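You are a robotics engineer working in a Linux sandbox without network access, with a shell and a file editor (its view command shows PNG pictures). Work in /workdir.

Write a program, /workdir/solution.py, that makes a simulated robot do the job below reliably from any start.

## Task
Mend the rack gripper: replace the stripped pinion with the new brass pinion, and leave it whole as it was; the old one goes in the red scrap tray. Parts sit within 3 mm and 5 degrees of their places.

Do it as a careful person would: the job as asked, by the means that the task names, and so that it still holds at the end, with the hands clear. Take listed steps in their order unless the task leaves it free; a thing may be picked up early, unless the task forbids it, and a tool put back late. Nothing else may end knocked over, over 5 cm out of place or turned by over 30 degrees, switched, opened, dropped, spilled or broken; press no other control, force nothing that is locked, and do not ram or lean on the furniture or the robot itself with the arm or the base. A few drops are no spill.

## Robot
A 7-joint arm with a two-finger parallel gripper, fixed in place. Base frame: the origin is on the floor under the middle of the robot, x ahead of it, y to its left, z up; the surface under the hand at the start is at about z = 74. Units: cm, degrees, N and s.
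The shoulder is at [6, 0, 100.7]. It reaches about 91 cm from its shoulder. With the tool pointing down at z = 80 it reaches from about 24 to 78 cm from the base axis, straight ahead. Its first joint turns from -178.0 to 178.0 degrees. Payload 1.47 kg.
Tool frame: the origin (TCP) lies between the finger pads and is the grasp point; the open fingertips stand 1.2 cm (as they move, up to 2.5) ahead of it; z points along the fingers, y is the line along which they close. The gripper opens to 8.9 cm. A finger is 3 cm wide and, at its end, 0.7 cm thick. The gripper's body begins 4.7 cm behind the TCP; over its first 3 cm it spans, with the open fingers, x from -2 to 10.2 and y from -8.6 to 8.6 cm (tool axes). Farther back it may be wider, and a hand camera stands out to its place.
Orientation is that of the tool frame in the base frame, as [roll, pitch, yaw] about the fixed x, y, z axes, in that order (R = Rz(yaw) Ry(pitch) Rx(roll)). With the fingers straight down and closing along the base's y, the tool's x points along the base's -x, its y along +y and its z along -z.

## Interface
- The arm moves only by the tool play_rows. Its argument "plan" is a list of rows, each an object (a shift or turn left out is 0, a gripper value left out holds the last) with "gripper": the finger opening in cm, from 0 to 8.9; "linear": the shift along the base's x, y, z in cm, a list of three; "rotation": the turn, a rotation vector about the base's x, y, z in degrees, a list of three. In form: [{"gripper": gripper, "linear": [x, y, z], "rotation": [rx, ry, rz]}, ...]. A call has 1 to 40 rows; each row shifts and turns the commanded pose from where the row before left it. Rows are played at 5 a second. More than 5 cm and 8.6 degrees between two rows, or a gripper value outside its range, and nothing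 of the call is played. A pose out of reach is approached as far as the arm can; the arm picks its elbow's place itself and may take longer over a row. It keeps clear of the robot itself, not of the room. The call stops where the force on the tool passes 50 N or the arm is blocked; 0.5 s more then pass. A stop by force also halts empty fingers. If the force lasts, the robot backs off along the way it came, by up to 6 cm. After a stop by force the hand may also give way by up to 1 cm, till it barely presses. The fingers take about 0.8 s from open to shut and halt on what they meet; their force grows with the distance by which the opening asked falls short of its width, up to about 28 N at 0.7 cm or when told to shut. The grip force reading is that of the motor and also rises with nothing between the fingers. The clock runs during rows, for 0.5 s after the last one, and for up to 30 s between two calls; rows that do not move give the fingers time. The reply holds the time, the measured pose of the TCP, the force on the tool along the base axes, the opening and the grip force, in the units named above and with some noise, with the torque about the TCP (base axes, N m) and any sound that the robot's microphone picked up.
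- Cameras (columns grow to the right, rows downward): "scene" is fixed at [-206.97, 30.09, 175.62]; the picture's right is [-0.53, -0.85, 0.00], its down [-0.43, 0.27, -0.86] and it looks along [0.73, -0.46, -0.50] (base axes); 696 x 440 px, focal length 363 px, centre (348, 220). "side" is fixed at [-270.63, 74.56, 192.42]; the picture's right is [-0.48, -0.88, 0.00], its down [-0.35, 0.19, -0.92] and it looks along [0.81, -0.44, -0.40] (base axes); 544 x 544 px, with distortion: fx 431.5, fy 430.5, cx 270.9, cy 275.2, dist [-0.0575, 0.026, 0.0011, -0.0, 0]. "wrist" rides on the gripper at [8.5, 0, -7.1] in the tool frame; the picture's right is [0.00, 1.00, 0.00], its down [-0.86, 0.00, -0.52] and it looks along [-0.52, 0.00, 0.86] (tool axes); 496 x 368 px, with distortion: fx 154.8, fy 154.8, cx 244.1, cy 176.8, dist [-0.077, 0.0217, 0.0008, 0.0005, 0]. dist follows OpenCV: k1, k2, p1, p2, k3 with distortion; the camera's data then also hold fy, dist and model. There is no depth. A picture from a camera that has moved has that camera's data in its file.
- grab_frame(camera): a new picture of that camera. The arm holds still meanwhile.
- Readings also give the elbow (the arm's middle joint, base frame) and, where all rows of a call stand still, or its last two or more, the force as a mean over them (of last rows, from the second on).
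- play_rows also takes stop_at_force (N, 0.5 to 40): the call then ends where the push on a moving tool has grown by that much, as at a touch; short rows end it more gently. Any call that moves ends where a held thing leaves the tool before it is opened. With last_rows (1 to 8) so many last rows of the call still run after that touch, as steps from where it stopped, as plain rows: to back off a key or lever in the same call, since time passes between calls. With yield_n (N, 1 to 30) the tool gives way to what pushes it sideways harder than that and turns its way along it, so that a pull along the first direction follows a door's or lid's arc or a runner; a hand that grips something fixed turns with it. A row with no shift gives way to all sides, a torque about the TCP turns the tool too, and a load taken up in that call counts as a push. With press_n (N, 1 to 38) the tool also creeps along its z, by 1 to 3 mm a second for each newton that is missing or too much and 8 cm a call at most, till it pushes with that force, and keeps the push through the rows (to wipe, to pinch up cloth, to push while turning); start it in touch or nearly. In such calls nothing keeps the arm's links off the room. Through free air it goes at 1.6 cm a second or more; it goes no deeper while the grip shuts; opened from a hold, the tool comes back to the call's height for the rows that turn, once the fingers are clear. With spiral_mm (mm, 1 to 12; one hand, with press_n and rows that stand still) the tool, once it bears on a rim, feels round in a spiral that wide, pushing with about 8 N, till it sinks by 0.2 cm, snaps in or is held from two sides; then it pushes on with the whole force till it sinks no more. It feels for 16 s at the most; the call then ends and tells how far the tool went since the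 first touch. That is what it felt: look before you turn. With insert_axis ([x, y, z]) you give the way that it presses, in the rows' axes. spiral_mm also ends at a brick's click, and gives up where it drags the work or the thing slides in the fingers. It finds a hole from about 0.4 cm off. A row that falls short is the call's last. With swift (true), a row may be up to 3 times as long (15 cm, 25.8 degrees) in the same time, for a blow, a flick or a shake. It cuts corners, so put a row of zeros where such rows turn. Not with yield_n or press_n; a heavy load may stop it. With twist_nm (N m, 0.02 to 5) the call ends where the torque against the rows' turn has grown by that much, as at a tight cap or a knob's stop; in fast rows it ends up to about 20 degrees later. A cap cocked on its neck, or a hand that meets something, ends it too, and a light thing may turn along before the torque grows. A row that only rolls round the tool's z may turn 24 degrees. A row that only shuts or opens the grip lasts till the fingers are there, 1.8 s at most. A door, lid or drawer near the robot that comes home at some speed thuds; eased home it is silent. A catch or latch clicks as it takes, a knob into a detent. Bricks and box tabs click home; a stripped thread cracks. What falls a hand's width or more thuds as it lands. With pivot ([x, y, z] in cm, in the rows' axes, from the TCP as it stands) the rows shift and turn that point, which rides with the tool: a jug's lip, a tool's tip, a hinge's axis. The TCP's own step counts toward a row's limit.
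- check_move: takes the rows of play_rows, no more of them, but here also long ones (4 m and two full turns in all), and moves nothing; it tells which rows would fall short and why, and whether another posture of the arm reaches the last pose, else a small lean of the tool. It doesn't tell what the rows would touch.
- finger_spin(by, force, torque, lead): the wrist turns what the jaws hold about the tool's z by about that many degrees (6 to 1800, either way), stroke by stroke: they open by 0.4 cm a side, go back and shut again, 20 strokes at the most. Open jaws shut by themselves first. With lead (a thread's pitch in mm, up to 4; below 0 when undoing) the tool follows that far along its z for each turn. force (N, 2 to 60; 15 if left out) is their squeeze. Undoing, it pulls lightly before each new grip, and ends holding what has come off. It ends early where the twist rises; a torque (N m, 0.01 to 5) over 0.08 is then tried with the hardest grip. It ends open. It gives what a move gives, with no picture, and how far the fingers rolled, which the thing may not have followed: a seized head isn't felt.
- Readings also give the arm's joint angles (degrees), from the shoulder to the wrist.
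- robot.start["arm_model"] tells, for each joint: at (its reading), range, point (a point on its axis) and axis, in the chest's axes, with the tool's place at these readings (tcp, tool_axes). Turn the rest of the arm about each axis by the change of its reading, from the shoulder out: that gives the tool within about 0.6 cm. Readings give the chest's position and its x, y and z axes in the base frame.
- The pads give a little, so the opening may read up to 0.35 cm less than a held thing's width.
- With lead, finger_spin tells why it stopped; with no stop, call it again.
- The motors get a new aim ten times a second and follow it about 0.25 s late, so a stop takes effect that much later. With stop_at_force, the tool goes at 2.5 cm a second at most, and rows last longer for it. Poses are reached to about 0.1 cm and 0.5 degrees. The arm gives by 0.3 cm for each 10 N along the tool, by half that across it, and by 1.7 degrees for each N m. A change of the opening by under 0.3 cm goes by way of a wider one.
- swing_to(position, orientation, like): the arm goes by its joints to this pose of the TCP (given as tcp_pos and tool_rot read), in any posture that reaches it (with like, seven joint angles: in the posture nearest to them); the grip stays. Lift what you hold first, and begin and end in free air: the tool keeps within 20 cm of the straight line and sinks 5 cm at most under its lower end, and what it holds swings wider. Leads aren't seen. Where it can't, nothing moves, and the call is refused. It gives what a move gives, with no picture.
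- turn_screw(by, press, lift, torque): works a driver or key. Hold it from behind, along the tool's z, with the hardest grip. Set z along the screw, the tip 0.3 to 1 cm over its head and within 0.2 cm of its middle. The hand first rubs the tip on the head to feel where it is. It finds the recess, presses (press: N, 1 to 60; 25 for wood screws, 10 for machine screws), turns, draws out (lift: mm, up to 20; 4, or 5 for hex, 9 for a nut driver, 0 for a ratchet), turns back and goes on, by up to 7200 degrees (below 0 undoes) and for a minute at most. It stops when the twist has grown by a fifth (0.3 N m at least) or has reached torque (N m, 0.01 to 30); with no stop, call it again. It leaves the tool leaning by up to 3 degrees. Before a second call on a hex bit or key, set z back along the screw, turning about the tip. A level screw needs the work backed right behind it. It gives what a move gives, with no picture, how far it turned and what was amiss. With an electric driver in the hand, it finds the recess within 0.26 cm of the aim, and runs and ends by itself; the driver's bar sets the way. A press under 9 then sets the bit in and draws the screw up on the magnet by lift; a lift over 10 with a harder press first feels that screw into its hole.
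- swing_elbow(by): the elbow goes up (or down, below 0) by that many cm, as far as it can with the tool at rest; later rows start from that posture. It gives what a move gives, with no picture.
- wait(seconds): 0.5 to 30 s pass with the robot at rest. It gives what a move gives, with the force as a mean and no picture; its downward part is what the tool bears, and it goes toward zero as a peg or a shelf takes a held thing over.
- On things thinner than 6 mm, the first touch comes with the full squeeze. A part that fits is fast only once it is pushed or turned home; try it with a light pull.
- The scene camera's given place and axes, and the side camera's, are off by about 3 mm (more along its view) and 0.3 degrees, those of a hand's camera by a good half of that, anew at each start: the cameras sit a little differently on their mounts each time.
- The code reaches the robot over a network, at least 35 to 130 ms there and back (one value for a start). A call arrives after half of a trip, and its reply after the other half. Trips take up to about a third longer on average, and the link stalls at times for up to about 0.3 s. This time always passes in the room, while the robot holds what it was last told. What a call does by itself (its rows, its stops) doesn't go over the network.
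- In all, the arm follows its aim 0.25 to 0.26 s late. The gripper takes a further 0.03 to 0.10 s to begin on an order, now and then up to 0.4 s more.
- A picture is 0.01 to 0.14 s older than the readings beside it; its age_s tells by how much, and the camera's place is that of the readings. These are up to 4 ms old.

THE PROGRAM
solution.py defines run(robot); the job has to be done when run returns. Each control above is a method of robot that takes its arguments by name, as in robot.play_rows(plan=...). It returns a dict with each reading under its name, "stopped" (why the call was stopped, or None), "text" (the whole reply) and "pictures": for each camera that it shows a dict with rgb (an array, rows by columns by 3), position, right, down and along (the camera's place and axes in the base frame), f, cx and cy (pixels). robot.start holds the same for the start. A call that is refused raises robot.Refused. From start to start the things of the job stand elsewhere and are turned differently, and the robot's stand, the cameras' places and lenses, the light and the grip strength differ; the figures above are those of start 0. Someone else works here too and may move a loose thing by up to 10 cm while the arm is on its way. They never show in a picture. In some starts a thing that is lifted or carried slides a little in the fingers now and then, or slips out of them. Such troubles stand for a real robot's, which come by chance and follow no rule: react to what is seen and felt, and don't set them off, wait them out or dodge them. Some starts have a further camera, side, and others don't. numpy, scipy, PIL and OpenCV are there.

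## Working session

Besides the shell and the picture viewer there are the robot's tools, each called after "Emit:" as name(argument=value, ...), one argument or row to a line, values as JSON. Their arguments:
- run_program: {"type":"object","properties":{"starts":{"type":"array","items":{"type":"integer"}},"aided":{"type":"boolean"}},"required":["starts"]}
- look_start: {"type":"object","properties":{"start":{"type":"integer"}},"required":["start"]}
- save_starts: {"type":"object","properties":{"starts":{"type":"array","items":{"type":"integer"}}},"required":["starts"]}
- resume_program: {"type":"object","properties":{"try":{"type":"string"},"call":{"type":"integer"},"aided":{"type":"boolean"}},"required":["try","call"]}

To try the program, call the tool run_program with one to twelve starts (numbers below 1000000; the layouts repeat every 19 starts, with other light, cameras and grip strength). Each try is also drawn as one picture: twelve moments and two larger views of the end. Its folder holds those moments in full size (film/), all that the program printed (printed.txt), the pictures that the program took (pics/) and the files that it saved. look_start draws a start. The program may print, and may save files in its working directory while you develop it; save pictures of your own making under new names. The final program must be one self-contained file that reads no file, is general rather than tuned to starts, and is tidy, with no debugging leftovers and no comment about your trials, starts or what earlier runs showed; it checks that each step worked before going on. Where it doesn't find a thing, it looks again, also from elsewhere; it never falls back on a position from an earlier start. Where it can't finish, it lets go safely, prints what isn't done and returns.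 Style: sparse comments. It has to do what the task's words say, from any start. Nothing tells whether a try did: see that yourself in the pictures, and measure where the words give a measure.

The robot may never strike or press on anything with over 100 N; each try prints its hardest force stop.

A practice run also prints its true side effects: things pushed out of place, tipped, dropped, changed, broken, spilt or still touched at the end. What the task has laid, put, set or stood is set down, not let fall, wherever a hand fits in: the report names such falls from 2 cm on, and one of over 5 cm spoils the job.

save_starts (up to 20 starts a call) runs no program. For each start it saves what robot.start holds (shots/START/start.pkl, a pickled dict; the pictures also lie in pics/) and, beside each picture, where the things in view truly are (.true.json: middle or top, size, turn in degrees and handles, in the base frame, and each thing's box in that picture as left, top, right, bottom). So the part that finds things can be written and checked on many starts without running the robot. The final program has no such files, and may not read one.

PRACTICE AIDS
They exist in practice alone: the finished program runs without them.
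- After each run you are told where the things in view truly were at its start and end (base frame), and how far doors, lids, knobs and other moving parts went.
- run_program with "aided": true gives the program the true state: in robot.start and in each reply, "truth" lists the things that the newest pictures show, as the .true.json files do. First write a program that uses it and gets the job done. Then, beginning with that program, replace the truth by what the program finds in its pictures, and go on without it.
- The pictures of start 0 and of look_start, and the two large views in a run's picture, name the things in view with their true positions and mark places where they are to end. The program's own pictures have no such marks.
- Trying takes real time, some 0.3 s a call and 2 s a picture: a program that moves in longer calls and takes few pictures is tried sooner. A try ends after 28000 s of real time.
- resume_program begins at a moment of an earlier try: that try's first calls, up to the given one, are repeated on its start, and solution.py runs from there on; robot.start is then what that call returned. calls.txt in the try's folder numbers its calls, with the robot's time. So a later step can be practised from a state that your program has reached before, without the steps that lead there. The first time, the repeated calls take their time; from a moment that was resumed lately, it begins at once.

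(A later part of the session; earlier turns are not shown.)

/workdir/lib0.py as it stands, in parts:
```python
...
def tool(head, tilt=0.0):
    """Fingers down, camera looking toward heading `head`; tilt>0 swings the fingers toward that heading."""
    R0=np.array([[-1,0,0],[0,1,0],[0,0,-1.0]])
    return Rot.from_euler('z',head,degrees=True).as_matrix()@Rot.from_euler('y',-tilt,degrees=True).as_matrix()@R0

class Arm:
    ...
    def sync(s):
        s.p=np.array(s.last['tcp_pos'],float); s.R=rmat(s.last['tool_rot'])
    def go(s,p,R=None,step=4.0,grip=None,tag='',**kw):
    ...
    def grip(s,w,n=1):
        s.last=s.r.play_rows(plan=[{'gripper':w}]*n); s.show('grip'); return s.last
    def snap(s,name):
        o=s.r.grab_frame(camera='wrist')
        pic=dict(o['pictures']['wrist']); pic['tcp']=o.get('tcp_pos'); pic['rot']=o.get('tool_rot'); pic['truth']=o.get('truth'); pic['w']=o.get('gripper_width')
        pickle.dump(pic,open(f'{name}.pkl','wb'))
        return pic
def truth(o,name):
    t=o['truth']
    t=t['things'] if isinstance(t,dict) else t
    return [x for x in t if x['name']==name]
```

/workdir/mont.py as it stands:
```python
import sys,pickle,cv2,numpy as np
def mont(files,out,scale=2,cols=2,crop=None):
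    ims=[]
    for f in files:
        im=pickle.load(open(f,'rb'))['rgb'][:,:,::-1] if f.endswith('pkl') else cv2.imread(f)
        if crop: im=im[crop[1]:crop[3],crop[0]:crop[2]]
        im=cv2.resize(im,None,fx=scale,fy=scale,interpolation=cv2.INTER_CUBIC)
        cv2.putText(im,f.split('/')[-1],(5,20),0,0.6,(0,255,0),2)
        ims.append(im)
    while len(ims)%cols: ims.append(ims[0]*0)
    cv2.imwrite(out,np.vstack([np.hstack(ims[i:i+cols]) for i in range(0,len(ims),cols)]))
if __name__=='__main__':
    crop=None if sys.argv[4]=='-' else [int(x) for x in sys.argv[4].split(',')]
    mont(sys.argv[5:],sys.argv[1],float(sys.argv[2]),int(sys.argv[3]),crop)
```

```bash
cd /workdir; cat >> lib0.py <<'EOF'
def settle(a,p,tol=0.035,n=12):
    for i in range(n):
        e=np.asarray(p)-np.array(a.last['tcp_pos'])
        if np.linalg.norm(e[:2])<tol: break
        e[2]=0
        a.last=a.r.play_rows(plan=[{'linear':(0.5*e).tolist()}])
    a.sync(); return i
def jaws(o):
    return [t['now'] for n in ('black gripper jaw','grey gripper jaw') for t in truth(o,n)]
EOF
cat > body.py <<'EOF'

def run(robot):
    a=Arm(robot)
    c0=np.array([26.72,49.39,0]); yaw=-45
    u=np.array([np.cos(np.radians(yaw)),np.sin(np.radians(yaw)),0]); v=np.array([-u[1],u[0],0]); Z=np.array([0,0,1.])
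    B=np.array([36.6,41.9,0])
    a.go(B+88*Z,tool(-45),grip=3.0); a.go(B+88*Z,tool(-135)); a.go(B+88*Z,tool(-214)); print(a.last['text'])
    a.go(B+79*Z,step=1,stop_at_force=5); settle(a,B+79*Z); a.snap('b3')
    a.go(a.p*[1,1,0]+77.55*Z,step=0.5,stop_at_force=5); a.snap('b4')
    a.grip(0); a.snap('b5'); print(a.last['tcp_pos'])
    a.go(B+88*Z); a.snap('b6')
    a.go(B+88*Z,tool(-135)); a.go(c0+88*Z,tool(-45)); a.go(c0+86*Z,tool(45)); a.snap('b7')
    for k,(du,dv,dt) in enumerate(((0,0,0),(0.1,0,0),(0,0.1,0),(-0.1,0,0),(0,-0.1,0),(0,0,4),(0,0,-4),(0.2,0,0),(0,0.2,0),(0,0,8),(0,0,-8),(0,0,15))):
        p=c0+du*u+dv*v
        a.go(p+84.3*Z,tool(45+dt)); n=settle(a,p+84.3*Z)
        d=np.array(a.last['tcp_pos'])-c0
        print('TRIAL',du,dv,dt,'real',round(d@u,2),round(d@v,2),a.last['tool_rot'],n)
        a.go(a.p*[1,1,0]+81.8*Z,step=0.1,stop_at_force=6,tag='ins')
        d=np.array(a.last['tcp_pos'])-c0
        pic=a.snap(f'i{k}')
        print('  RES',round(d@u,2),round(d@v,2),round(d[2],2),jaws(pic),[(t['centre'],t['yaw'],t['tilt']) for t in truth(pic,'brass pinion')],[l for l in a.last['text'].split('\n') if 'sound' in l or 'hear' in l])
        a.go(a.p*[1,1,0]+84.5*Z,step=0.5)
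EOF
cat lib0.py body.py > solution.py
```

```text
(no output)
```

Emit:
resume_program(
  try="runs/006_start5",
  call=111,
  aided=true,
)

```text
start 5: the program ran to its end; ended at 275 s after 139 calls; force stops 0; side effects: gr pinion is still touched; picture: runs/008_start5/film.png
truly, at the start (base frame, cm): brass pinion middle [36.6, 41.9, 75.0], turned -154.0 degrees; gear cover middle [26.7, 49.4, 80.3], turned -45.0 degrees; red scrap tray top [10.5, 60.0, 74.4], turned -45.0 degrees; black gripper jaw middle [30.9, 46.2, 80.4], slid to 0.0 (shut 0.0, open 2.0); grey gripper jaw middle [22.6, 52.5, 80.4], slid to 0.0 (shut 0.0, open 2.0); gripper leaflet middle [36.1, 74.0, 87.3], turned -38.0 degrees; red scrap tray middle [10.5, 60.0, 75.4], turned -45.0 degrees
truly, at the end (base frame, cm): brass pinion middle [26.7, 49.4, 82.1], turned 121.0 degrees; gear cover middle [16.8, 39.5, 74.8], turned -45.0 degrees; stripped pinion middle [10.5, 60.0, 75.4], turned -45.0 degrees; red scrap tray top [10.5, 60.0, 74.4], turned -45.0 degrees; grey gripper jaw middle [22.6, 52.5, 80.4], slid to -0.0 (shut 0.0, open 2.0); black gripper jaw middle [30.9, 46.2, 80.4], slid to -0.0 (shut 0.0, open 2.0); red scrap tray middle [10.5, 60.0, 75.4], turned -45.0 degrees; gripper leaflet middle [36.1, 74.0, 87.3], turned -38.0 degrees; red wire reel middle [69.5, 51.8, 75.2], turned 135.0 degrees
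truly, parts that move: black gripper jaw slides from 0 (shut) to 20 (open) mm: 0 at the start, 0 to 0 on the way, -0 at the end; grey gripper jaw slides from 0 (shut) to 20 (open) mm: 0 at the start, 0 to 0 on the way, -0 at the end
5 stop stopped in row 10: the force on the tool changed by as much as was asked; the commanded pose now lies on the row's line, as far along as the tool got
  RES 0.06 0.24 83.76 [-0.0, -0.0] [([27.0, 49.6, 81.3], 105.0, 0)] []
 t 245.9 aim [26.93 49.52 84.5 ] at [26.92, 49.53, 84.47] [-179.7, 0.2, -135.2] F [0.0, -0.4, 0.8] T [0.03, 0.03, 0.01] w 1.48 g 27.8 stop None
 t 247.1 aim [26.72 49.39 84.3 ] at [26.74, 49.37, 84.26] [179.9, -0.1, -126.9] F [0.6, 0.3, -0.5] T [-0.02, 0.01, -0.03] w 1.48 g 28.5 stop None
TRIAL 0 0 8 real 0.03 -0.0 [179.9, -0.1, -126.9] 0
ins t 250.1 aim [26.74 49.37 81.8 ] at [26.72, 49.36, 83.52] [179.9, -0.2, -127.0] F [-0.1, -1.1, -0.1] T [0.01, 0.01, -0.02] w 1.48 g 27.9 stop stopped in row 12: the force on the tool changed by as much as was asked; the commanded pose now lies on the row's line, as far along as the tool got
  RES 0.02 -0.02 83.52 [-0.0, -0.0] [([26.7, 49.4, 81.1], 113.0, 1)] []
 t 251.2 aim [26.72 49.36 84.5 ] at [26.68, 49.39, 84.56] [179.9, -0.1, -127.0] F [-0.7, -0.8, -0.6] T [0.0, 0.01, 0.02] w 1.48 g 28.1 stop None
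 t 252.5 aim [26.72 49.39 84.3 ] at [26.68, 49.45, 84.38] [179.9, -0.1, -143.1] F [-0.2, -0.5, -0.2] T [-0.04, 0.0, 0.03] w 1.48 g 28.0 stop None
TRIAL 0 0 -8 real 0.06 0.02 [179.9, -0.1, -143.0] 11
ins t 266.9 aim [26.78 49.36 81.8 ] at [26.69, 49.36, 82.82] [179.9, -0.1, -143.0] F [-0.4, -0.6, 1.2] T [0.01, -0.01, 0.02] w 1.48 g 27.7 stop stopped in row 20: the force on the tool changed by as much as was asked; the commanded pose now lies on the row's line, as far along as the tool got
  RES 0.0 -0.04 82.82 [-0.0, -0.0] [([26.7, 49.4, 80.4], 97.0, 1)] []
 t 268.5 aim [26.69 49.36 84.5 ] at [26.73, 49.39, 84.47] [179.9, -0.1, -143.0] F [-0.7, -0.1, -0.2] T [0.03, 0.0, -0.01] w 1.48 g 28.0 stop None
 t 269.9 aim [26.72 49.39 84.3 ] at [26.77, 49.34, 84.29] [-179.7, 0.2, -120.2] F [-0.2, 0.3, -0.1] T [-0.02, -0.01, -0.01] w 1.48 g 27.9 stop None
TRIAL 0 0 15 real -0.02 -0.01 [-179.7, 0.2, -119.7] 1
ins t 273.6 aim [26.7 49.4 81.8] at [26.68, 49.4, 83.59] [-179.7, 0.1, -119.7] F [-1.4, -1.3, -0.1] T [0.01, 0.01, 0.0] w 1.48 g 27.0 stop stopped in row 11: the force on the tool changed by as much as was asked; the commanded pose now lies on the row's line, as far along as the tool got
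  RES -0.04 -0.02 83.59 [-0.0, -0.0] [([26.7, 49.4, 81.1], 121.0, 0)] []
 t 274.8 aim [26.68 49.4  84.5 ] at [26.67, 49.39, 84.53] [-179.7, 0.2, -119.7] F [-0.2, -0.4, -0.9] T [0.0, -0.04, 0.02] w 1.48 g 27.7 stop None
```

```bash
cd /workdir; grep -E "TRIAL|RES|^ins|^grip|^\[|joint|out of" runs/008_start5/printed.txt | cut -c1-150;  python3 mont.py tmp/b.png 4 3 170,130,320,270 runs/008_start5/{b3,b4,b5,b6,b7,i0,i1,i5,i11}.pkl
```

```text
gripper_width: 2.98
joint angles: [-12.3, 66.6, 92.4, 108.1, -66.9, 84.9, 129.3]
joints allow a turn about the tool's z of: [70.0, -300.0]
grip t 129.2 aim None at [36.59, 41.85, 77.47] [-180.0, 0.1, -34.0] F [0.2, 0.4, -0.8] T [0.01, -0.01, 0.0] w 1.48 g 28.1 stop None
[36.59, 41.85, 77.47]
TRIAL 0 0 0 real -0.02 0.01 [180.0, -0.1, -135.4] 9
ins t 151.0 aim [26.71 49.41 81.8 ] at [26.7, 49.34, 83.53] [-179.9, -0.1, -135.4] F [0.2, -0.5, -0.2] T [-0.01, -0.01, 0.0] w 1.48 g 28.1 stop stoppe
  RES 0.02 -0.05 83.53 [0.0, 0.0] [([26.7, 49.4, 81.1], 104.0, 0)] []
TRIAL 0.1 0 0 real 0.13 -0.03 [-180.0, -0.1, -134.9] 11
ins t 169.0 aim [26.79 49.28 81.8 ] at [26.72, 49.3, 82.07] [180.0, 0.2, -134.9] F [-1.9, -0.1, 0.3] T [0.01, 0.04, 0.01] w 1.48 g 28.1 stop stopped i
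  RES 0.06 -0.06 82.07 [0.0, 0.0] [([26.8, 49.3, 79.6], 105.0, 0)] []
TRIAL 0 0.1 0 real -0.01 0.08 [-180.0, 0.2, -134.9] 6
ins t 179.2 aim [26.77 49.45 81.8 ] at [26.74, 49.44, 83.62] [-180.0, 0.2, -134.9] F [-0.4, -0.3, 0.4] T [0.04, 0.01, 0.01] w 1.48 g 27.4 stop stopped
  RES -0.02 0.05 83.62 [0.0, 0.0] [([26.8, 49.5, 81.2], 105.0, 2)] []
TRIAL -0.1 0 0 real -0.07 0.01 [-180.0, -0.3, -134.8] 4
ins t 187.6 aim [26.68 49.45 81.8 ] at [26.72, 49.39, 83.56] [-179.9, -0.3, -134.8] F [0.6, -0.3, 0.5] T [0.01, -0.03, 0.0] w 1.48 g 27.2 stop stopped
  RES 0.0 0.0 83.56 [0.0, 0.0] [([26.7, 49.4, 81.1], 105.0, 2)] []
TRIAL 0 -0.1 0 real 0.01 -0.08 [-179.9, 0.0, -135.2] 4
ins t 198.8 aim [26.67 49.32 81.8 ] at [26.64, 49.29, 82.06] [180.0, 0.3, -135.2] F [0.4, 0.0, 0.1] T [0.04, -0.06, 0.03] w 1.48 g 27.6 stop stopped i
  RES 0.01 -0.13 82.06 [0.0, 0.0] [([26.7, 49.3, 79.6], 104.0, 0)] []
TRIAL 0 0 4 real 0.01 -0.01 [-180.0, -0.5, -130.8] 1
ins t 205.2 aim [26.72 49.37 81.8 ] at [26.72, 49.38, 83.56] [-180.0, -0.5, -130.8] F [0.0, -0.6, 1.3] T [0.0, 0.0, -0.05] w 1.48 g 27.8 stop stopped 
  RES 0.01 -0.01 83.56 [0.0, 0.0] [([26.7, 49.4, 81.1], 109.0, 1)] []
TRIAL 0 0 -4 real 0.02 0.02 [180.0, 0.1, -139.0] 1
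ins t 213.0 aim [26.75 49.39 81.8 ] at [26.7, 49.32, 82.58] [180.0, 0.1, -138.8] F [-0.3, -0.5, 0.2] T [-0.01, -0.03, 0.1] w 1.48 g 27.8 stop stopped 
  RES 0.04 -0.06 82.58 [-0.0, -0.0] [([26.7, 49.4, 80.1], 101.0, 0)] []
TRIAL 0.2 0 0 real 0.18 0.03 [-180.0, 0.2, -135.3] 10
ins t 229.7 aim [26.87 49.28 81.8 ] at [26.71, 49.31, 82.06] [179.7, 0.1, -135.2] F [-3.1, -1.7, 0.7] T [-0.02, 0.05, 0.02] w 1.48 g 28.4 stop stopped
  RES 0.05 -0.06 82.06 [-0.0, -0.0] [([26.8, 49.3, 79.6], 105.0, 0)] []
TRIAL 0 0.2 0 real 0.08 0.3 [-179.7, 0.2, -135.3] 11
ins t 244.8 aim [26.99 49.54 81.8 ] at [26.93, 49.52, 83.76] [-179.7, 0.2, -135.2] F [-0.6, 0.1, 1.6] T [0.01, 0.0, -0.02] w 1.48 g 27.5 stop stopped 
  RES 0.06 0.24 83.76 [-0.0, -0.0] [([27.0, 49.6, 81.3], 105.0, 0)] []
TRIAL 0 0 8 real 0.03 -0.0 [179.9, -0.1, -126.9] 0
ins t 250.1 aim [26.74 49.37 81.8 ] at [26.72, 49.36, 83.52] [179.9, -0.2, -127.0] F [-0.1, -1.1, -0.1] T [0.01, 0.01, -0.02] w 1.48 g 27.9 stop stopp
  RES 0.02 -0.02 83.52 [-0.0, -0.0] [([26.7, 49.4, 81.1], 113.0, 1)] []
TRIAL 0 0 -8 real 0.06 0.02 [179.9, -0.1, -143.0] 11
ins t 266.9 aim [26.78 49.36 81.8 ] at [26.69, 49.36, 82.82] [179.9, -0.1, -143.0] F [-0.4, -0.6, 1.2] T [0.01, -0.01, 0.02] w 1.48 g 27.7 stop stoppe
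  RES 0.0 -0.04 82.82 [-0.0, -0.0] [([26.7, 49.4, 80.4], 97.0, 1)] []
TRIAL 0 0 15 real -0.02 -0.01 [-179.7, 0.2, -119.7] 1
ins t 273.6 aim [26.7 49.4 81.8] at [26.68, 49.4, 83.59] [-179.7, 0.1, -119.7] F [-1.4, -1.3, -0.1] T [0.01, 0.01, 0.0] w 1.48 g 27.0 stop stopped in 
  RES -0.04 -0.02 83.59 [-0.0, -0.0] [([26.7, 49.4, 81.1], 121.0, 0)] []
```

View /workdir/tmp/b.png

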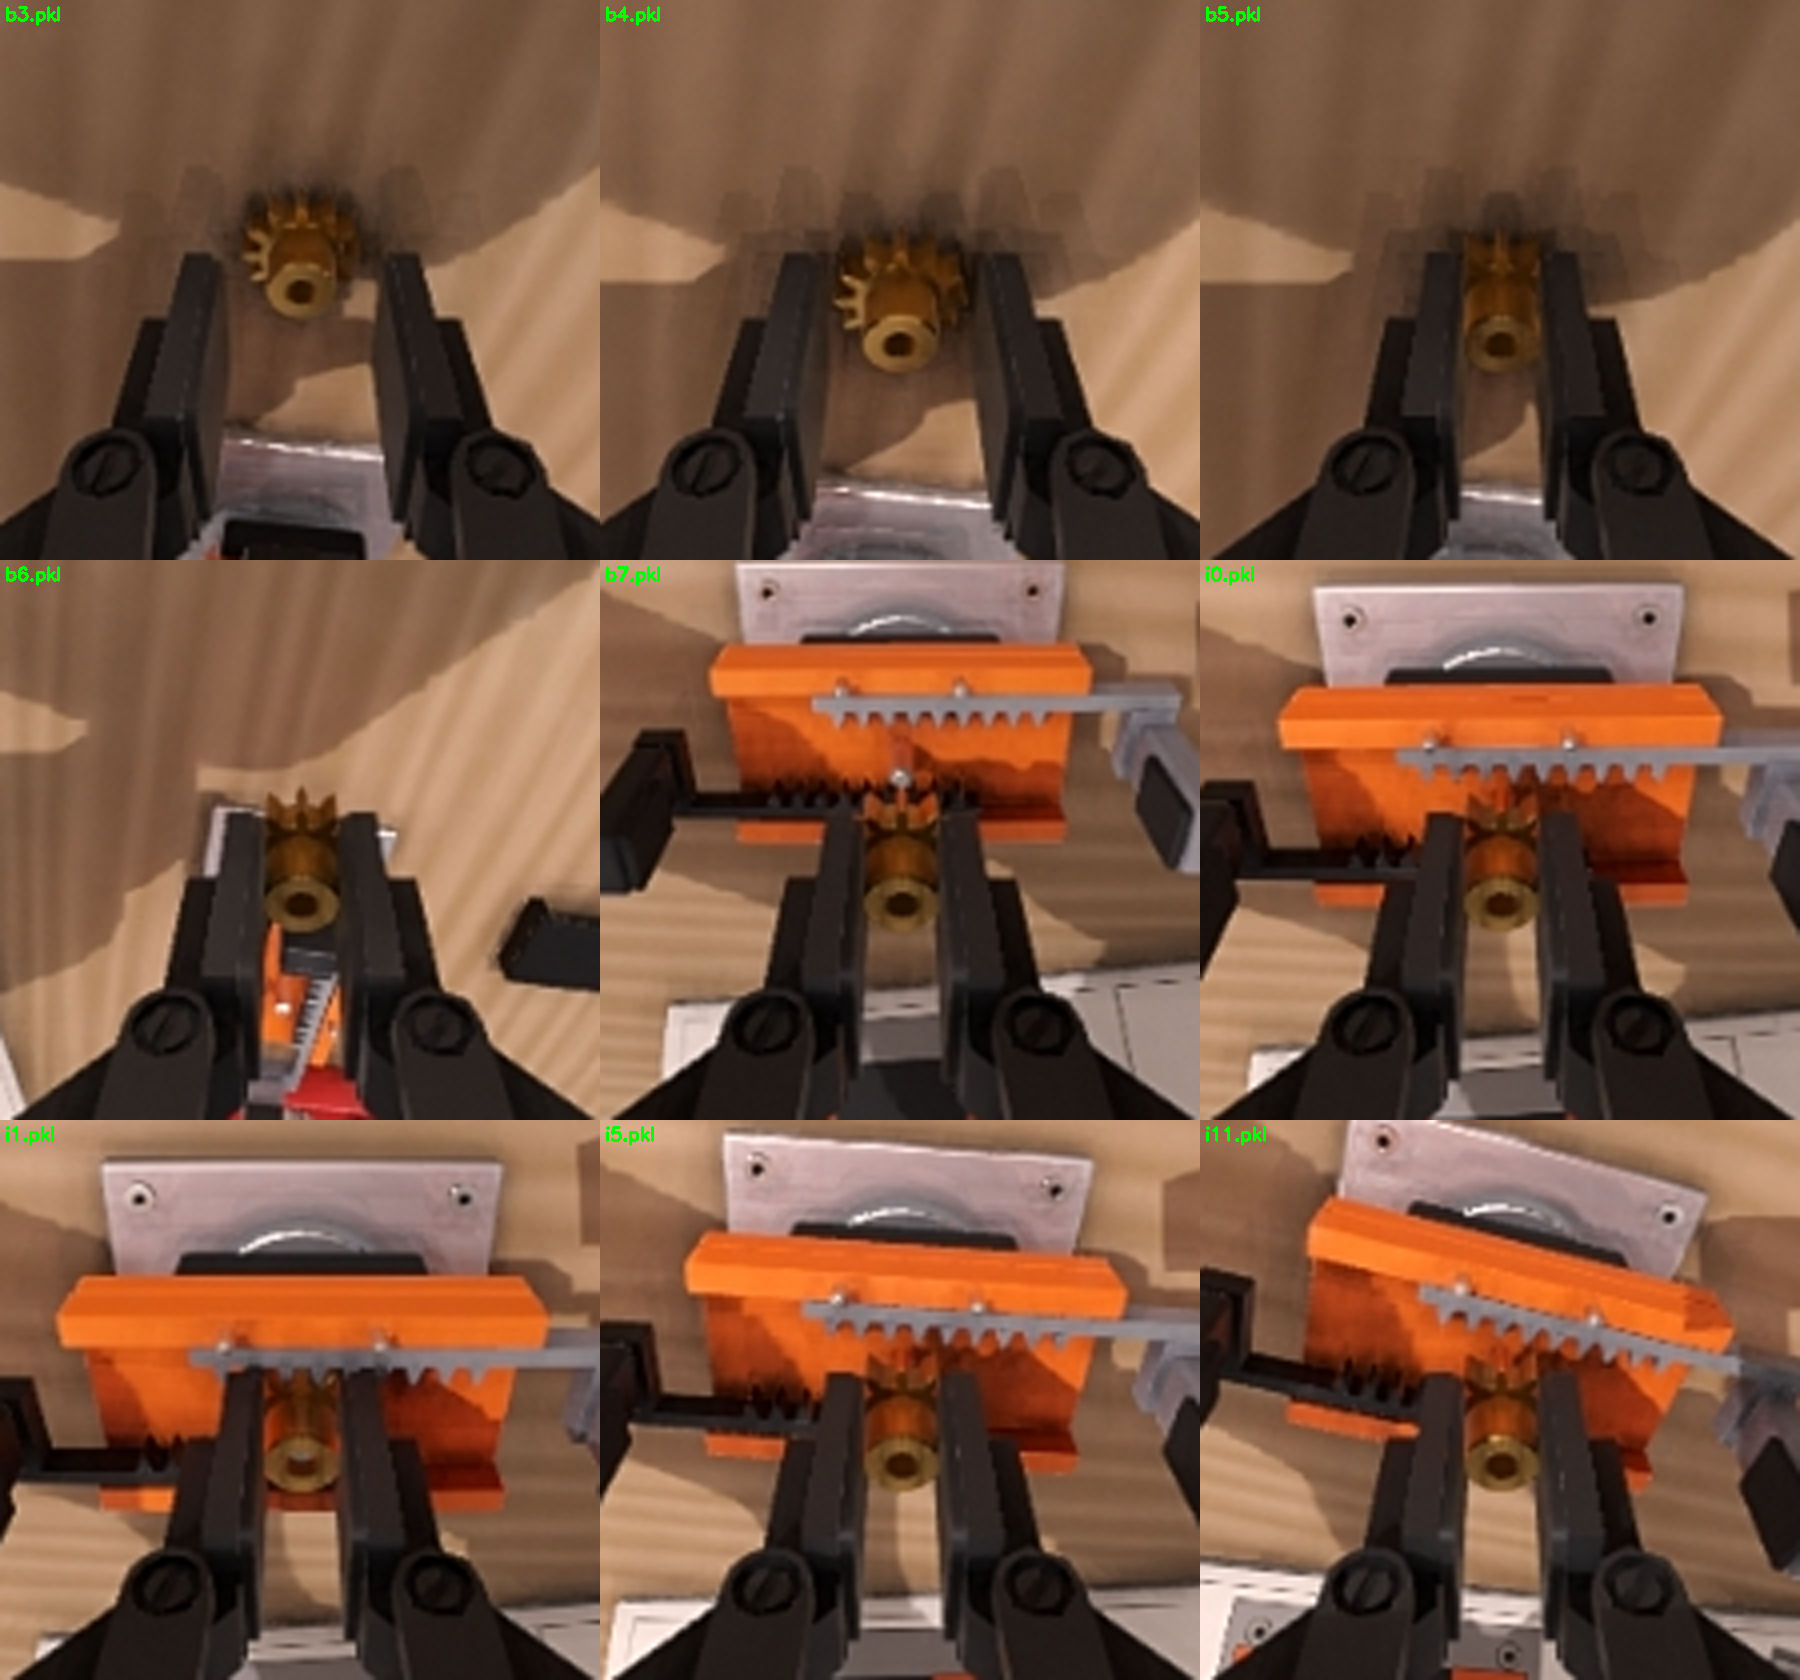

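```bash
cd /workdir; grep -n grab runs/008_start5/calls.txt | tail -18 | head -8; cat > body.py <<'EOF'

def run(robot):
    a=Arm(robot)
    yaw=-45
    u=np.array([np.cos(np.radians(yaw)),np.sin(np.radians(yaw)),0]); v=np.array([-u[1],u[0],0]); Z=np.array([0,0,1.])
    c0=np.array([26.72,49.39,0])+0.03*u-0.09*v
    def rep(tag):
        d=np.array(a.last['tcp_pos'])-c0; F=np.array(a.last['contact_force'])
        print('  ',tag,a.last['time_s'],'at',round(d@u,2),round(d@v,2),round(d[2],2),a.last['tool_rot'],'F',round(F@u,1),round(F@v,1),F[2],'T',a.last['torque'],a.last['stopped'],[l for l in a.last['text'].split('\n')[9:] if not l.startswith(('chest','joint','elbow'))])
    for k,(mode,du,dv,dt) in enumerate((('f',0.1,0,0),('f',0,0.12,0),('y',0.15,0,0),('y',0,0.15,0),('p',0.15,0,0),('p',0,-0.15,0),('s',0.15,0,0),('s',0,0.25,0),('s',0.2,-0.25,0),('f',0,0,3),('f',0,0,6),('f',0,0,-3))):
        p=c0+du*u+dv*v
        a.go(p+84.3*Z,tool(45+dt)); n=settle(a,p+84.3*Z,n=4)
        print('TRIAL',mode,du,dv,dt); rep('start')
        if mode=='f':
            a.last=robot.play_rows(plan=[{'linear':[0,0,-0.1]}]*25,stop_at_force=14); rep('f')
        if mode=='y':
            a.last=robot.play_rows(plan=[{'linear':[0,0,-0.1]}]*25,stop_at_force=12,yield_n=1.5); rep('y')
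        if mode=='p':
            a.last=robot.play_rows(plan=[{'linear':[0,0,-0.1]}]*6,stop_at_force=3); rep('t')
            a.last=robot.play_rows(plan=[{}]*10,press_n=5); rep('p')
            a.last=robot.play_rows(plan=[{}]*10,press_n=5,yield_n=1); rep('py')
        if mode=='s':
            a.last=robot.play_rows(plan=[{'linear':[0,0,-0.1]}]*6,stop_at_force=3); rep('t')
            a.last=robot.play_rows(plan=[{}]*5,press_n=8,spiral_mm=4); rep('s')
        pic=a.snap(f'i{k}')
        print('  RES',jaws(pic),[(t['centre'],t['yaw'],t['tilt']) for t in truth(pic,'brass pinion')])
        a.sync(); a.go(a.p*[1,1,0]+84.5*Z,step=0.5)
EOF
cat lib0.py body.py > solution.py
```

```text
110:110 108.1 s grab_frame
120:120 126.5 s grab_frame
122:122 127.9 s grab_frame
124:124 129.3 s grab_frame
126:126 130.7 s grab_frame
130:130 139.8 s grab_frame
142:142 151.2 s grab_frame
158:158 169.1 s grab_frame
```

Emit:
resume_program(
  try="runs/008_start5",
  call=130,
  aided=true,
)

```text
start 5: the program ran to its end; ended at 280 s after 93 calls; force stops 0; side effects: gr pinion is still touched; picture: runs/009_start5/film.png
truly, at the start (base frame, cm): brass pinion middle [36.6, 41.9, 75.0], turned -154.0 degrees; gear cover middle [26.7, 49.4, 80.3], turned -45.0 degrees; red scrap tray top [10.5, 60.0, 74.4], turned -45.0 degrees; black gripper jaw middle [30.9, 46.2, 80.4], slid to 0.0 (shut 0.0, open 2.0); grey gripper jaw middle [22.6, 52.5, 80.4], slid to 0.0 (shut 0.0, open 2.0); gripper leaflet middle [36.1, 74.0, 87.3], turned -38.0 degrees; red scrap tray middle [10.5, 60.0, 75.4], turned -45.0 degrees
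truly, at the end (base frame, cm): brass pinion middle [26.7, 49.3, 81.6], turned 103.0 degrees; gear cover middle [16.8, 39.5, 74.8], turned -45.0 degrees; stripped pinion middle [10.5, 60.0, 75.4], turned -45.0 degrees; red scrap tray top [10.5, 60.0, 74.4], turned -45.0 degrees; grey gripper jaw middle [22.6, 52.5, 80.4], slid to 0.01 (shut 0.0, open 2.0); black gripper jaw middle [30.9, 46.2, 80.4], slid to 0.01 (shut 0.0, open 2.0); red scrap tray middle [10.5, 60.0, 75.4], turned -45.0 degrees; gripper leaflet middle [36.1, 74.0, 87.3], turned -38.0 degrees; red wire reel middle [69.5, 51.8, 75.2], turned 135.0 degrees
truly, parts that move: black gripper jaw slides from 0 (shut) to 20 (open) mm: 0 at the start, 0 to 0.6 on the way, 0.1 at the end; grey gripper jaw slides from 0 (shut) to 20 (open) mm: 0 at the start, 0 to 0.8 on the way, 0.1 at the end
-0.2, -1.3, 0.7] T [0.0, 0.0, 0.0] w 1.47 g 28.3 stop None
TRIAL s 0.2 -0.25 0
   start 238.4 at 0.22 -0.23 84.31 [179.8, 0.3, -135.2] F 0.5 0.5 0.2 T [0.03, -0.01, 0.03] None []
   t 240.2 at 0.13 -0.26 83.73 [179.9, 0.2, -135.2] F -0.9 0.1 0.3 T [0.02, 0.02, 0.04] None []
   s 245.2 at 0.01 0.03 81.98 [179.6, 0.5, -135.1] F -0.1 0.4 -0.4 T [0.0, 0.02, 0.0] stopped in row 5: it sank and bears again, or is held from two sides; the commanded pose is now the measured one ['the tool went since the first touch: [0.09, 0.25, -1.7]', 'stopped in row 5: it sank and bears again, or is held from two sides; the commanded pose is now the measured one']
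  RES [0.0, 0.0] [([26.7, 49.3, 79.6], 105.0, 0)]
 t 247.2 aim [26.71 49.32 84.5 ] at [26.75, 49.3, 84.52] [179.6, 0.5, -135.1] F [-0.3, -0.4, -0.8] T [-0.02, 0.01, 0.02] w 1.47 g 27.9 stop None
 t 248.0 aim [26.68 49.31 84.3 ] at [26.75, 49.35, 84.28] [179.6, 0.0, -132.1] F [0.5, 0.2, -0.3] T [0.02, -0.04, 0.0] w 1.47 g 27.7 stop None
TRIAL f 0 0 3
   start 251.3 at -0.08 -0.03 84.25 [179.6, 0.1, -132.1] F 0.7 -0.1 -0.4 T [0.0, 0.01, 0.01] None []
   f 256.9 at 0.01 0.05 81.98 [179.6, 0.1, -132.1] F 0.6 -0.4 2.0 T [-0.05, -0.05, -0.01] None []
  RES [0.0, 0.02] [([26.7, 49.4, 79.6], 108.0, 0)]
 t 258.8 aim [26.72 49.34 84.5 ] at [26.71, 49.3, 84.23] [179.6, 0.0, -132.1] F [0.3, 0.4, -0.9] T [0.03, 0.0, 0.01] w 1.47 g 27.6 stop None
 t 259.7 aim [26.68 49.31 84.3 ] at [26.63, 49.26, 84.07] [-179.9, 0.0, -129.1] F [-1.0, -0.2, 0.4] T [0.01, -0.06, 0.0] w 1.47 g 27.4 stop None
TRIAL f 0 0 6
   start 260.5 at -0.0 -0.02 84.09 [-179.9, 0.0, -129.1] F 0.1 0.8 -1.1 T [0.01, -0.03, 0.0] None []
   f 266.1 at -0.01 0.04 81.99 [-180.0, 0.1, -129.1] F 0.4 -1.4 5.4 T [0.0, 0.02, -0.02] None []
  RES [0.06, 0.08] [([26.7, 49.3, 79.6], 111.0, 0)]
 t 268.1 aim [26.7  49.34 84.5 ] at [26.69, 49.31, 84.15] [-179.9, 0.0, -129.1] F [0.5, 0.1, 0.1] T [0.03, -0.03, 0.01] w 1.47 g 27.4 stop None
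 t 269.2 aim [26.68 49.31 84.3 ] at [26.67, 49.27, 83.92] [-180.0, 0.0, -137.8] F [0.3, 0.1, -1.2] T [-0.02, -0.02, -0.03] w 1.47 g 27.8 stop None
TRIAL f 0 0 -3
   start 272.5 at -0.04 0.06 83.92 [-179.9, 0.0, -137.8] F -0.8 -0.2 -0.4 T [0.01, 0.05, 0.0] None []
   f 278.2 at 0.01 0.03 81.99 [179.9, 0.2, -137.8] F 2.9 -0.2 9.4 T [-0.05, 0.04, 0.0] None []
  RES [0.01, 0.01] [([26.7, 49.4, 79.6], 103.0, 0)]
 t 280.1 aim [26.71 49.32 84.5 ] at [26.67, 49.34, 84.0] [-179.9, 0.0, -137.8] F [0.6, -0.4, -0.6] T [0.0, 0.01, 0.02] w 1.47 g 27.3 stop None
```

```bash
cd /workdir; grep -vE "^ t " $(ls -d runs/* | tail -1)/printed.txt | cut -c1-420
```

```text
TRIAL f 0.1 0 0
   start 143.5 at 0.04 0.03 84.28 [-179.9, -0.3, -135.2] F -0.3 0.0 0.1 T [-0.01, 0.01, -0.02] None []
   f 149.1 at 0.01 0.04 82.05 [-179.9, -0.1, -135.2] F -0.9 2.3 3.8 T [0.0, -0.11, 0.01] None []
  RES [0.0, 0.0] [([26.7, 49.3, 79.6], 105.0, 0)]
TRIAL f 0 0.12 0
   start 155.0 at -0.0 0.06 84.05 [-179.9, -0.3, -134.7] F 1.5 0.1 0.1 T [-0.02, 0.0, -0.01] None []
   f 160.6 at 0.01 0.08 82.06 [179.9, -0.1, -134.6] F 0.4 -1.5 8.3 T [-0.08, 0.0, -0.03] None []
  RES [0.0, 0.0] [([26.7, 49.4, 79.6], 105.0, 0)]
TRIAL y 0.15 0 0
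   start 164.0 at 0.18 -0.02 84.28 [180.0, 0.2, -135.2] F -1.0 -0.6 -0.7 T [0.01, -0.03, -0.01] None []
   y 169.6 at 0.03 0.05 82.05 [179.9, 0.3, -135.1] F 1.2 -1.6 4.2 T [-0.05, 0.06, 0.01] None []
  RES [0.0, 0.0] [([26.8, 49.3, 79.6], 105.0, 0)]
TRIAL y 0 0.15 0
   start 175.5 at 0.05 0.14 84.05 [179.9, -0.2, -135.2] F 0.0 0.4 0.1 T [0.01, 0.01, -0.04] None []
   y 181.1 at -0.02 0.1 82.07 [179.9, -0.1, -135.2] F 1.5 -2.5 9.1 T [-0.1, 0.0, 0.0] None []
  RES [0.0, 0.0] [([26.7, 49.4, 79.6], 105.0, 0)]
TRIAL p 0.15 0 0
   start 187.0 at 0.15 0.07 84.31 [179.9, 0.1, -134.9] F 0.2 0.2 -1.2 T [-0.01, 0.01, -0.02] None []
   t 188.8 at 0.2 0.04 83.72 [179.9, 0.1, -134.8] F 0.5 -0.1 -1.1 T [-0.02, 0.02, 0.0] None []
   p 191.4 at 0.03 0.05 82.43 [179.8, 0.1, -134.8] F -3.6 0.4 0.1 T [0.02, 0.06, 0.02] None []
   py 194.1 at 0.02 0.04 82.06 [-179.8, 0.2, -134.9] F 0.4 0.5 5.6 T [0.07, 0.06, 0.03] None []
  RES [0.0, 0.0] [([26.7, 49.3, 79.6], 105.0, 0)]
TRIAL p 0 -0.15 0
   start 199.9 at 0.01 -0.1 84.08 [179.9, -0.5, -134.9] F -0.2 -0.5 -0.4 T [0.02, 0.02, 0.05] None []
   t 202.0 at -0.0 -0.04 83.64 [179.9, -0.4, -134.9] F 0.6 0.7 0.7 T [0.05, -0.03, -0.02] stopped in row 6: the force on the tool changed by as much as was asked; the commanded pose now lies on the row's line, as far along as the tool got ["stopped in row 6: the force on the tool changed by as much as was asked; the commanded pose now lies on the row's line, as far along as the tool got"]
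   p 204.6 at 0.01 0.03 83.55 [179.9, -0.1, -134.9] F 0.3 2.8 3.2 T [0.03, -0.07, -0.02] None []
   py 207.2 at -0.02 0.08 82.05 [-179.7, -0.6, -134.9] F 1.6 1.1 4.5 T [0.07, -0.01, -0.01] None []
  RES [0.0, 0.0] [([26.7, 49.4, 79.6], 105.0, 0)]
TRIAL s 0.15 0 0
   start 213.1 at 0.16 -0.06 83.97 [179.8, -0.4, -134.9] F 0.1 -0.3 0.3 T [0.02, 0.0, 0.01] None []
   t 215.2 at 0.04 0.05 83.55 [179.8, -0.3, -134.9] F -0.9 -0.4 0.7 T [0.0, 0.04, -0.01] stopped in row 6: the force on the tool changed by as much as was asked; the commanded pose now lies on the row's line, as far along as the tool got ["stopped in row 6: the force on the tool changed by as much as was asked; the commanded pose now lies on the row's line, as far along as the tool got"]
   s 223.9 at -0.04 0.06 82.03 [-179.5, -0.3, -135.2] F -0.0 -0.3 0.1 T [-0.01, 0.03, 0.02] stopped in row 5: it sank and bears again, or is held from two sides; the commanded pose is now the measured one ['the tool went since the first touch: [-0.03, 0.08, -0.03]', 'stopped in row 5: it sank and bears again, or is held from two sides; the commanded pose is now the measured one']
  RES [0.0, 0.0] [([26.7, 49.4, 79.6], 105.0, 0)]
TRIAL s 0 0.25 0
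   start 229.0 at 0.01 0.27 84.25 [180.0, 0.2, -135.3] F 0.1 0.1 -0.2 T [0.0, -0.02, 0.0] None []
   t 230.8 at 0.01 0.27 83.71 [180.0, 0.2, -135.3] F -0.4 -0.4 -0.4 T [-0.01, 0.01, 0.01] None []
   s 235.0 at -0.01 0.08 82.0 [179.9, 0.2, -135.2] F 0.1 -0.1 1.0 T [-0.03, -0.03, 0.0] stopped in row 5: it sank and bears again, or is held from two sides; the commanded pose is now the measured one ['the tool went since the first touch: [-0.06, -0.08, -1.57]', 'stopped in row 5: it sank and bears again, or is held from two sides; the commanded pose is now the measured one']
  RES [0.0, 0.0] [([26.7, 49.4, 79.6], 105.0, 0)]
TRIAL s 0.2 -0.25 0
   start 238.4 at 0.22 -0.23 84.31 [179.8, 0.3, -135.2] F 0.5 0.5 0.2 T [0.03, -0.01, 0.03] None []
   t 240.2 at 0.13 -0.26 83.73 [179.9, 0.2, -135.2] F -0.9 0.1 0.3 T [0.02, 0.02, 0.04] None []
   s 245.2 at 0.01 0.03 81.98 [179.6, 0.5, -135.1] F -0.1 0.4 -0.4 T [0.0, 0.02, 0.0] stopped in row 5: it sank and bears again, or is held from two sides; the commanded pose is now the measured one ['the tool went since the first touch: [0.09, 0.25, -1.7]', 'stopped in row 5: it sank and bears again, or is held from two sides; the commanded pose is now the measured one']
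  RES [0.0, 0.0] [([26.7, 49.3, 79.6], 105.0, 0)]
TRIAL f 0 0 3
   start 251.3 at -0.08 -0.03 84.25 [179.6, 0.1, -132.1] F 0.7 -0.1 -0.4 T [0.0, 0.01, 0.01] None []
   f 256.9 at 0.01 0.05 81.98 [179.6, 0.1, -132.1] F 0.6 -0.4 2.0 T [-0.05, -0.05, -0.01] None []
  RES [0.0, 0.02] [([26.7, 49.4, 79.6], 108.0, 0)]
TRIAL f 0 0 6
   start 260.5 at -0.0 -0.02 84.09 [-179.9, 0.0, -129.1] F 0.1 0.8 -1.1 T [0.01, -0.03, 0.0] None []
   f 266.1 at -0.01 0.04 81.99 [-180.0, 0.1, -129.1] F 0.4 -1.4 5.4 T [0.0, 0.02, -0.02] None []
  RES [0.06, 0.08] [([26.7, 49.3, 79.6], 111.0, 0)]
TRIAL f 0 0 -3
   start 272.5 at -0.04 0.06 83.92 [-179.9, 0.0, -137.8] F -0.8 -0.2 -0.4 T [0.01, 0.05, 0.0] None []
   f 278.2 at 0.01 0.03 81.99 [179.9, 0.2, -137.8] F 2.9 -0.2 9.4 T [-0.05, 0.04, 0.0] None []
  RES [0.01, 0.01] [([26.7, 49.4, 79.6], 103.0, 0)]
```

```bash
cd /workdir; grep -n grab runs/009_start5/calls.txt | tail -12 | head -3; cat > body.py <<'EOF'

def run(robot):
    a=Arm(robot)
    yaw=-45
    u=np.array([np.cos(np.radians(yaw)),np.sin(np.radians(yaw)),0]); v=np.array([-u[1],u[0],0]); Z=np.array([0,0,1.])
    c0=np.array([26.72,49.39,0])
    def rep(tag):
        d=np.array(a.last['tcp_pos'])-c0; F=np.array(a.last['contact_force'])
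        print('  ',tag,a.last['time_s'],'at',round(d@u,2),round(d@v,2),round(d[2],2),a.last['tool_rot'],'F',round(F@u,1),round(F@v,1),F[2],'T',a.last['torque'],(a.last['stopped'] or '')[:50],[l[:80] for l in a.last['text'].split('\n')[7:] if not l.startswith(('chest','joint','elbow','stopped'))],[k for k in a.last if 'sound' in k or 'hear' in k])
    a.grip(2.6); a.snap('r0'); a.go(a.p+6*Z); a.snap('r1')
    S=np.array([16.77,39.51,0])
    a.go(c0+88*Z,tool(yaw),grip=6.6); a.go(S+88*Z); a.go(S+79*Z); settle(a,S+79*Z); a.go(a.p*[1,1,0]+76.4*Z,step=0.5,stop_at_force=5)
    a.grip(0); print(a.last['tcp_pos']); a.go(S+87*Z); a.go(c0+87*Z); a.snap('r2'); a.go(c0+83.2*Z); a.snap('r3')
    for k,(mode,du,dv,dt) in enumerate((('f',0,0,0),('f',0.1,0,0),('f',0,0.1,0),('f',-0.1,0,0),('f',0,-0.1,0),('f',0,0,2),('f',0.2,0,0),('s',0.2,0,0),('s',0.15,0.2,0),('s',0,0,-3),('f',0,0,0))):
        p=c0+du*u+dv*v
        a.go(p+83.0*Z,tool(yaw+dt)); n=settle(a,p+83.0*Z,n=4)
        print('TRIAL',mode,du,dv,dt); rep('start')
        if mode=='f':
            for F in (4,10,20):
                n=int((a.last['tcp_pos'][2]-81.9+F*0.04)/0.1)+2
                a.last=robot.play_rows(plan=[{'linear':[0,0,-0.1]}]*n,stop_at_force=F); rep(f'f{F}')
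        if mode=='s':
            a.last=robot.play_rows(plan=[{'linear':[0,0,-0.1]}]*9,stop_at_force=3); rep('t')
            a.last=robot.play_rows(plan=[{}]*5,press_n=15,spiral_mm=4); rep('s')
        pic=a.snap(f'i{k}')
        print('  RES',jaws(pic),[(t['centre'],t['yaw'],t['tilt']) for t in truth(pic,'gear cover')])
        for j in range(4):
            a.last=robot.play_rows(plan=[{'linear':[0,0,0.07]},{},{}]); rep('pull')
        a.sync(); a.go(a.p*[1,1,0]+83.3*Z,step=0.3)
EOF
cat lib0.py body.py > solution.py
```

```text
137:137 149.2 s grab_frame
145:145 160.7 s grab_frame
150:150 169.7 s grab_frame
```

Emit:
resume_program(
  try="runs/009_start5",
  call=137,
  aided=true,
)

```text
start 5: the program ran to its end; ended at 396 s after 161 calls; force stops 0; side effects: gr cover is still touched; picture: runs/010_start5/film.png
truly, at the start (base frame, cm): brass pinion middle [36.6, 41.9, 75.0], turned -154.0 degrees; gear cover middle [26.7, 49.4, 80.3], turned -45.0 degrees; red scrap tray top [10.5, 60.0, 74.4], turned -45.0 degrees; black gripper jaw middle [30.9, 46.2, 80.4], slid to 0.0 (shut 0.0, open 2.0); grey gripper jaw middle [22.6, 52.5, 80.4], slid to 0.0 (shut 0.0, open 2.0); gripper leaflet middle [36.1, 74.0, 87.3], turned -38.0 degrees; red scrap tray middle [10.5, 60.0, 75.4], turned -45.0 degrees
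truly, at the end (base frame, cm): brass pinion middle [26.7, 49.4, 79.6], turned 105.0 degrees; gear cover middle [26.8, 49.3, 80.8], turned -45.0 degrees; red scrap tray top [10.5, 60.0, 74.4], turned -45.0 degrees; grey gripper jaw middle [22.6, 52.5, 80.4], slid to 0.0 (shut 0.0, open 2.0); black gripper jaw middle [30.9, 46.2, 80.4], slid to 0.0 (shut 0.0, open 2.0); red scrap tray middle [10.5, 60.0, 75.4], turned -45.0 degrees; gripper leaflet middle [36.1, 74.0, 87.3], turned -38.0 degrees; red wire reel middle [69.5, 51.8, 75.2], turned 135.0 degrees
truly, parts that move: black gripper jaw slides from 0 (shut) to 20 (open) mm: 0 at the start, 0 to 0 on the way, 0 at the end; grey gripper jaw slides from 0 (shut) to 20 (open) mm: 0 at the start, 0 to 0 on the way, 0 at the end
-179.9, 0.1, 131.9] F [-0.7, -0.6, 0.2] T [0.04, 0.01, -0.02] w 5.29 g 27.7 stop None
TRIAL s 0 0 -3
   start 351.1 at 0.01 -0.03 83.02 [-179.9, 0.1, 131.9] F -0.1 -1.1 -0.5 T [0.03, -0.05, -0.04]  [] []
   t 353.5 at -0.0 -0.01 82.48 [-179.9, 0.1, 131.9] F 1.1 -0.3 -0.2 T [0.03, -0.01, 0.0] stopped in row 9: the force on the tool changed by [] []
   s 370.7 at -0.22 -0.7 82.2 [176.8, -0.5, 133.1] F -12.2 -2.2 5.0 T [0.22, 0.09, 0.32]  ['finger_force: 27.8', 'the tool went since the first touch: [-0.67, -0.4, -0.27]'] []
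  RES [0.0, 0.0] [([26.2, 49.1, 80.7], -47.0, 3)]
   pull 372.1 at -0.21 -0.69 82.21 [177.1, -0.5, 133.1] F -12.0 -4.5 4.6 T [0.15, 0.11, 0.31]  ['finger_force: 27.7'] []
   pull 373.3 at 0.31 -0.71 82.2 [177.3, 0.2, 132.5] F -4.8 -6.2 5.1 T [0.02, -0.03, 0.16]  ['finger_force: 27.5'] []
   pull 374.5 at 0.33 -0.71 82.2 [177.3, 0.2, 132.6] F -5.1 -5.5 5.5 T [0.0, 0.01, 0.17]  ['finger_force: 27.7'] []
   pull 375.7 at 0.33 -0.7 82.21 [177.4, 0.3, 132.5] F -2.8 -7.5 3.6 T [-0.02, 0.05, 0.17]  ['finger_force: 27.9'] []
 t 377.2 aim [26.46 48.66 83.3 ] at [27.05, 48.65, 83.07] [177.3, 0.4, 131.8] F [-1.0, -1.1, 0.2] T [0.01, 0.02, -0.04] w 5.29 g 27.3 stop None
 t 378.0 aim [26.72 49.39 83.  ] at [26.76, 49.37, 83.13] [179.8, 0.0, 134.9] F [-1.2, 0.1, -0.1] T [-0.03, 0.01, -0.01] w 5.29 g 27.6 stop None
TRIAL f 0 0 0
   start 381.3 at -0.03 -0.03 83.12 [179.7, 0.0, 134.9] F 0.1 -0.1 0.7 T [0.01, 0.0, -0.01]  [] []
   f4 385.0 at -0.05 -0.02 81.84 [179.6, -0.2, 134.9] F -2.0 0.0 -1.8 T [0.07, 0.06, -0.01] stopped in row 15: the force on the tool changed b ['heard: snap'] ['heard']
   f10 386.6 at -0.05 -0.02 81.83 [179.7, -0.2, 134.9] F 1.8 -2.8 7.8 T [0.01, 0.06, -0.02]  [] []
   f20 389.0 at -0.05 -0.02 81.83 [179.6, -0.2, 134.9] F 5.2 -8.4 22.7 T [-0.21, 0.11, -0.04]  [] []
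  RES [0.0, 0.0] [([26.7, 49.4, 80.3], -45.0, 0)]
   pull 390.3 at -0.05 -0.02 81.83 [179.7, -0.2, 134.9] F 4.9 -8.9 22.6 T [-0.26, 0.13, -0.06]  ['finger_force: 28.1'] []
   pull 391.6 at -0.05 -0.02 81.83 [179.7, -0.2, 134.8] F 6.3 -8.6 21.6 T [-0.25, 0.08, -0.03]  ['finger_force: 27.9'] []
   pull 392.8 at -0.05 -0.02 81.83 [179.7, -0.1, 134.8] F 5.6 -7.7 20.2 T [-0.2, 0.13, -0.02]  ['finger_force: 28.2'] []
   pull 394.0 at -0.05 -0.02 81.82 [179.8, 0.0, 134.8] F 5.7 -6.8 17.8 T [-0.28, 0.16, -0.05]  ['finger_force: 27.5'] []
 t 395.6 aim [26.67 49.41 83.3 ] at [26.7, 49.41, 82.27] [179.7, 0.0, 134.9] F [-0.1, 0.3, -0.2] T [0.02, 0.01, -0.04] w 5.33 g 27.7 stop None
```

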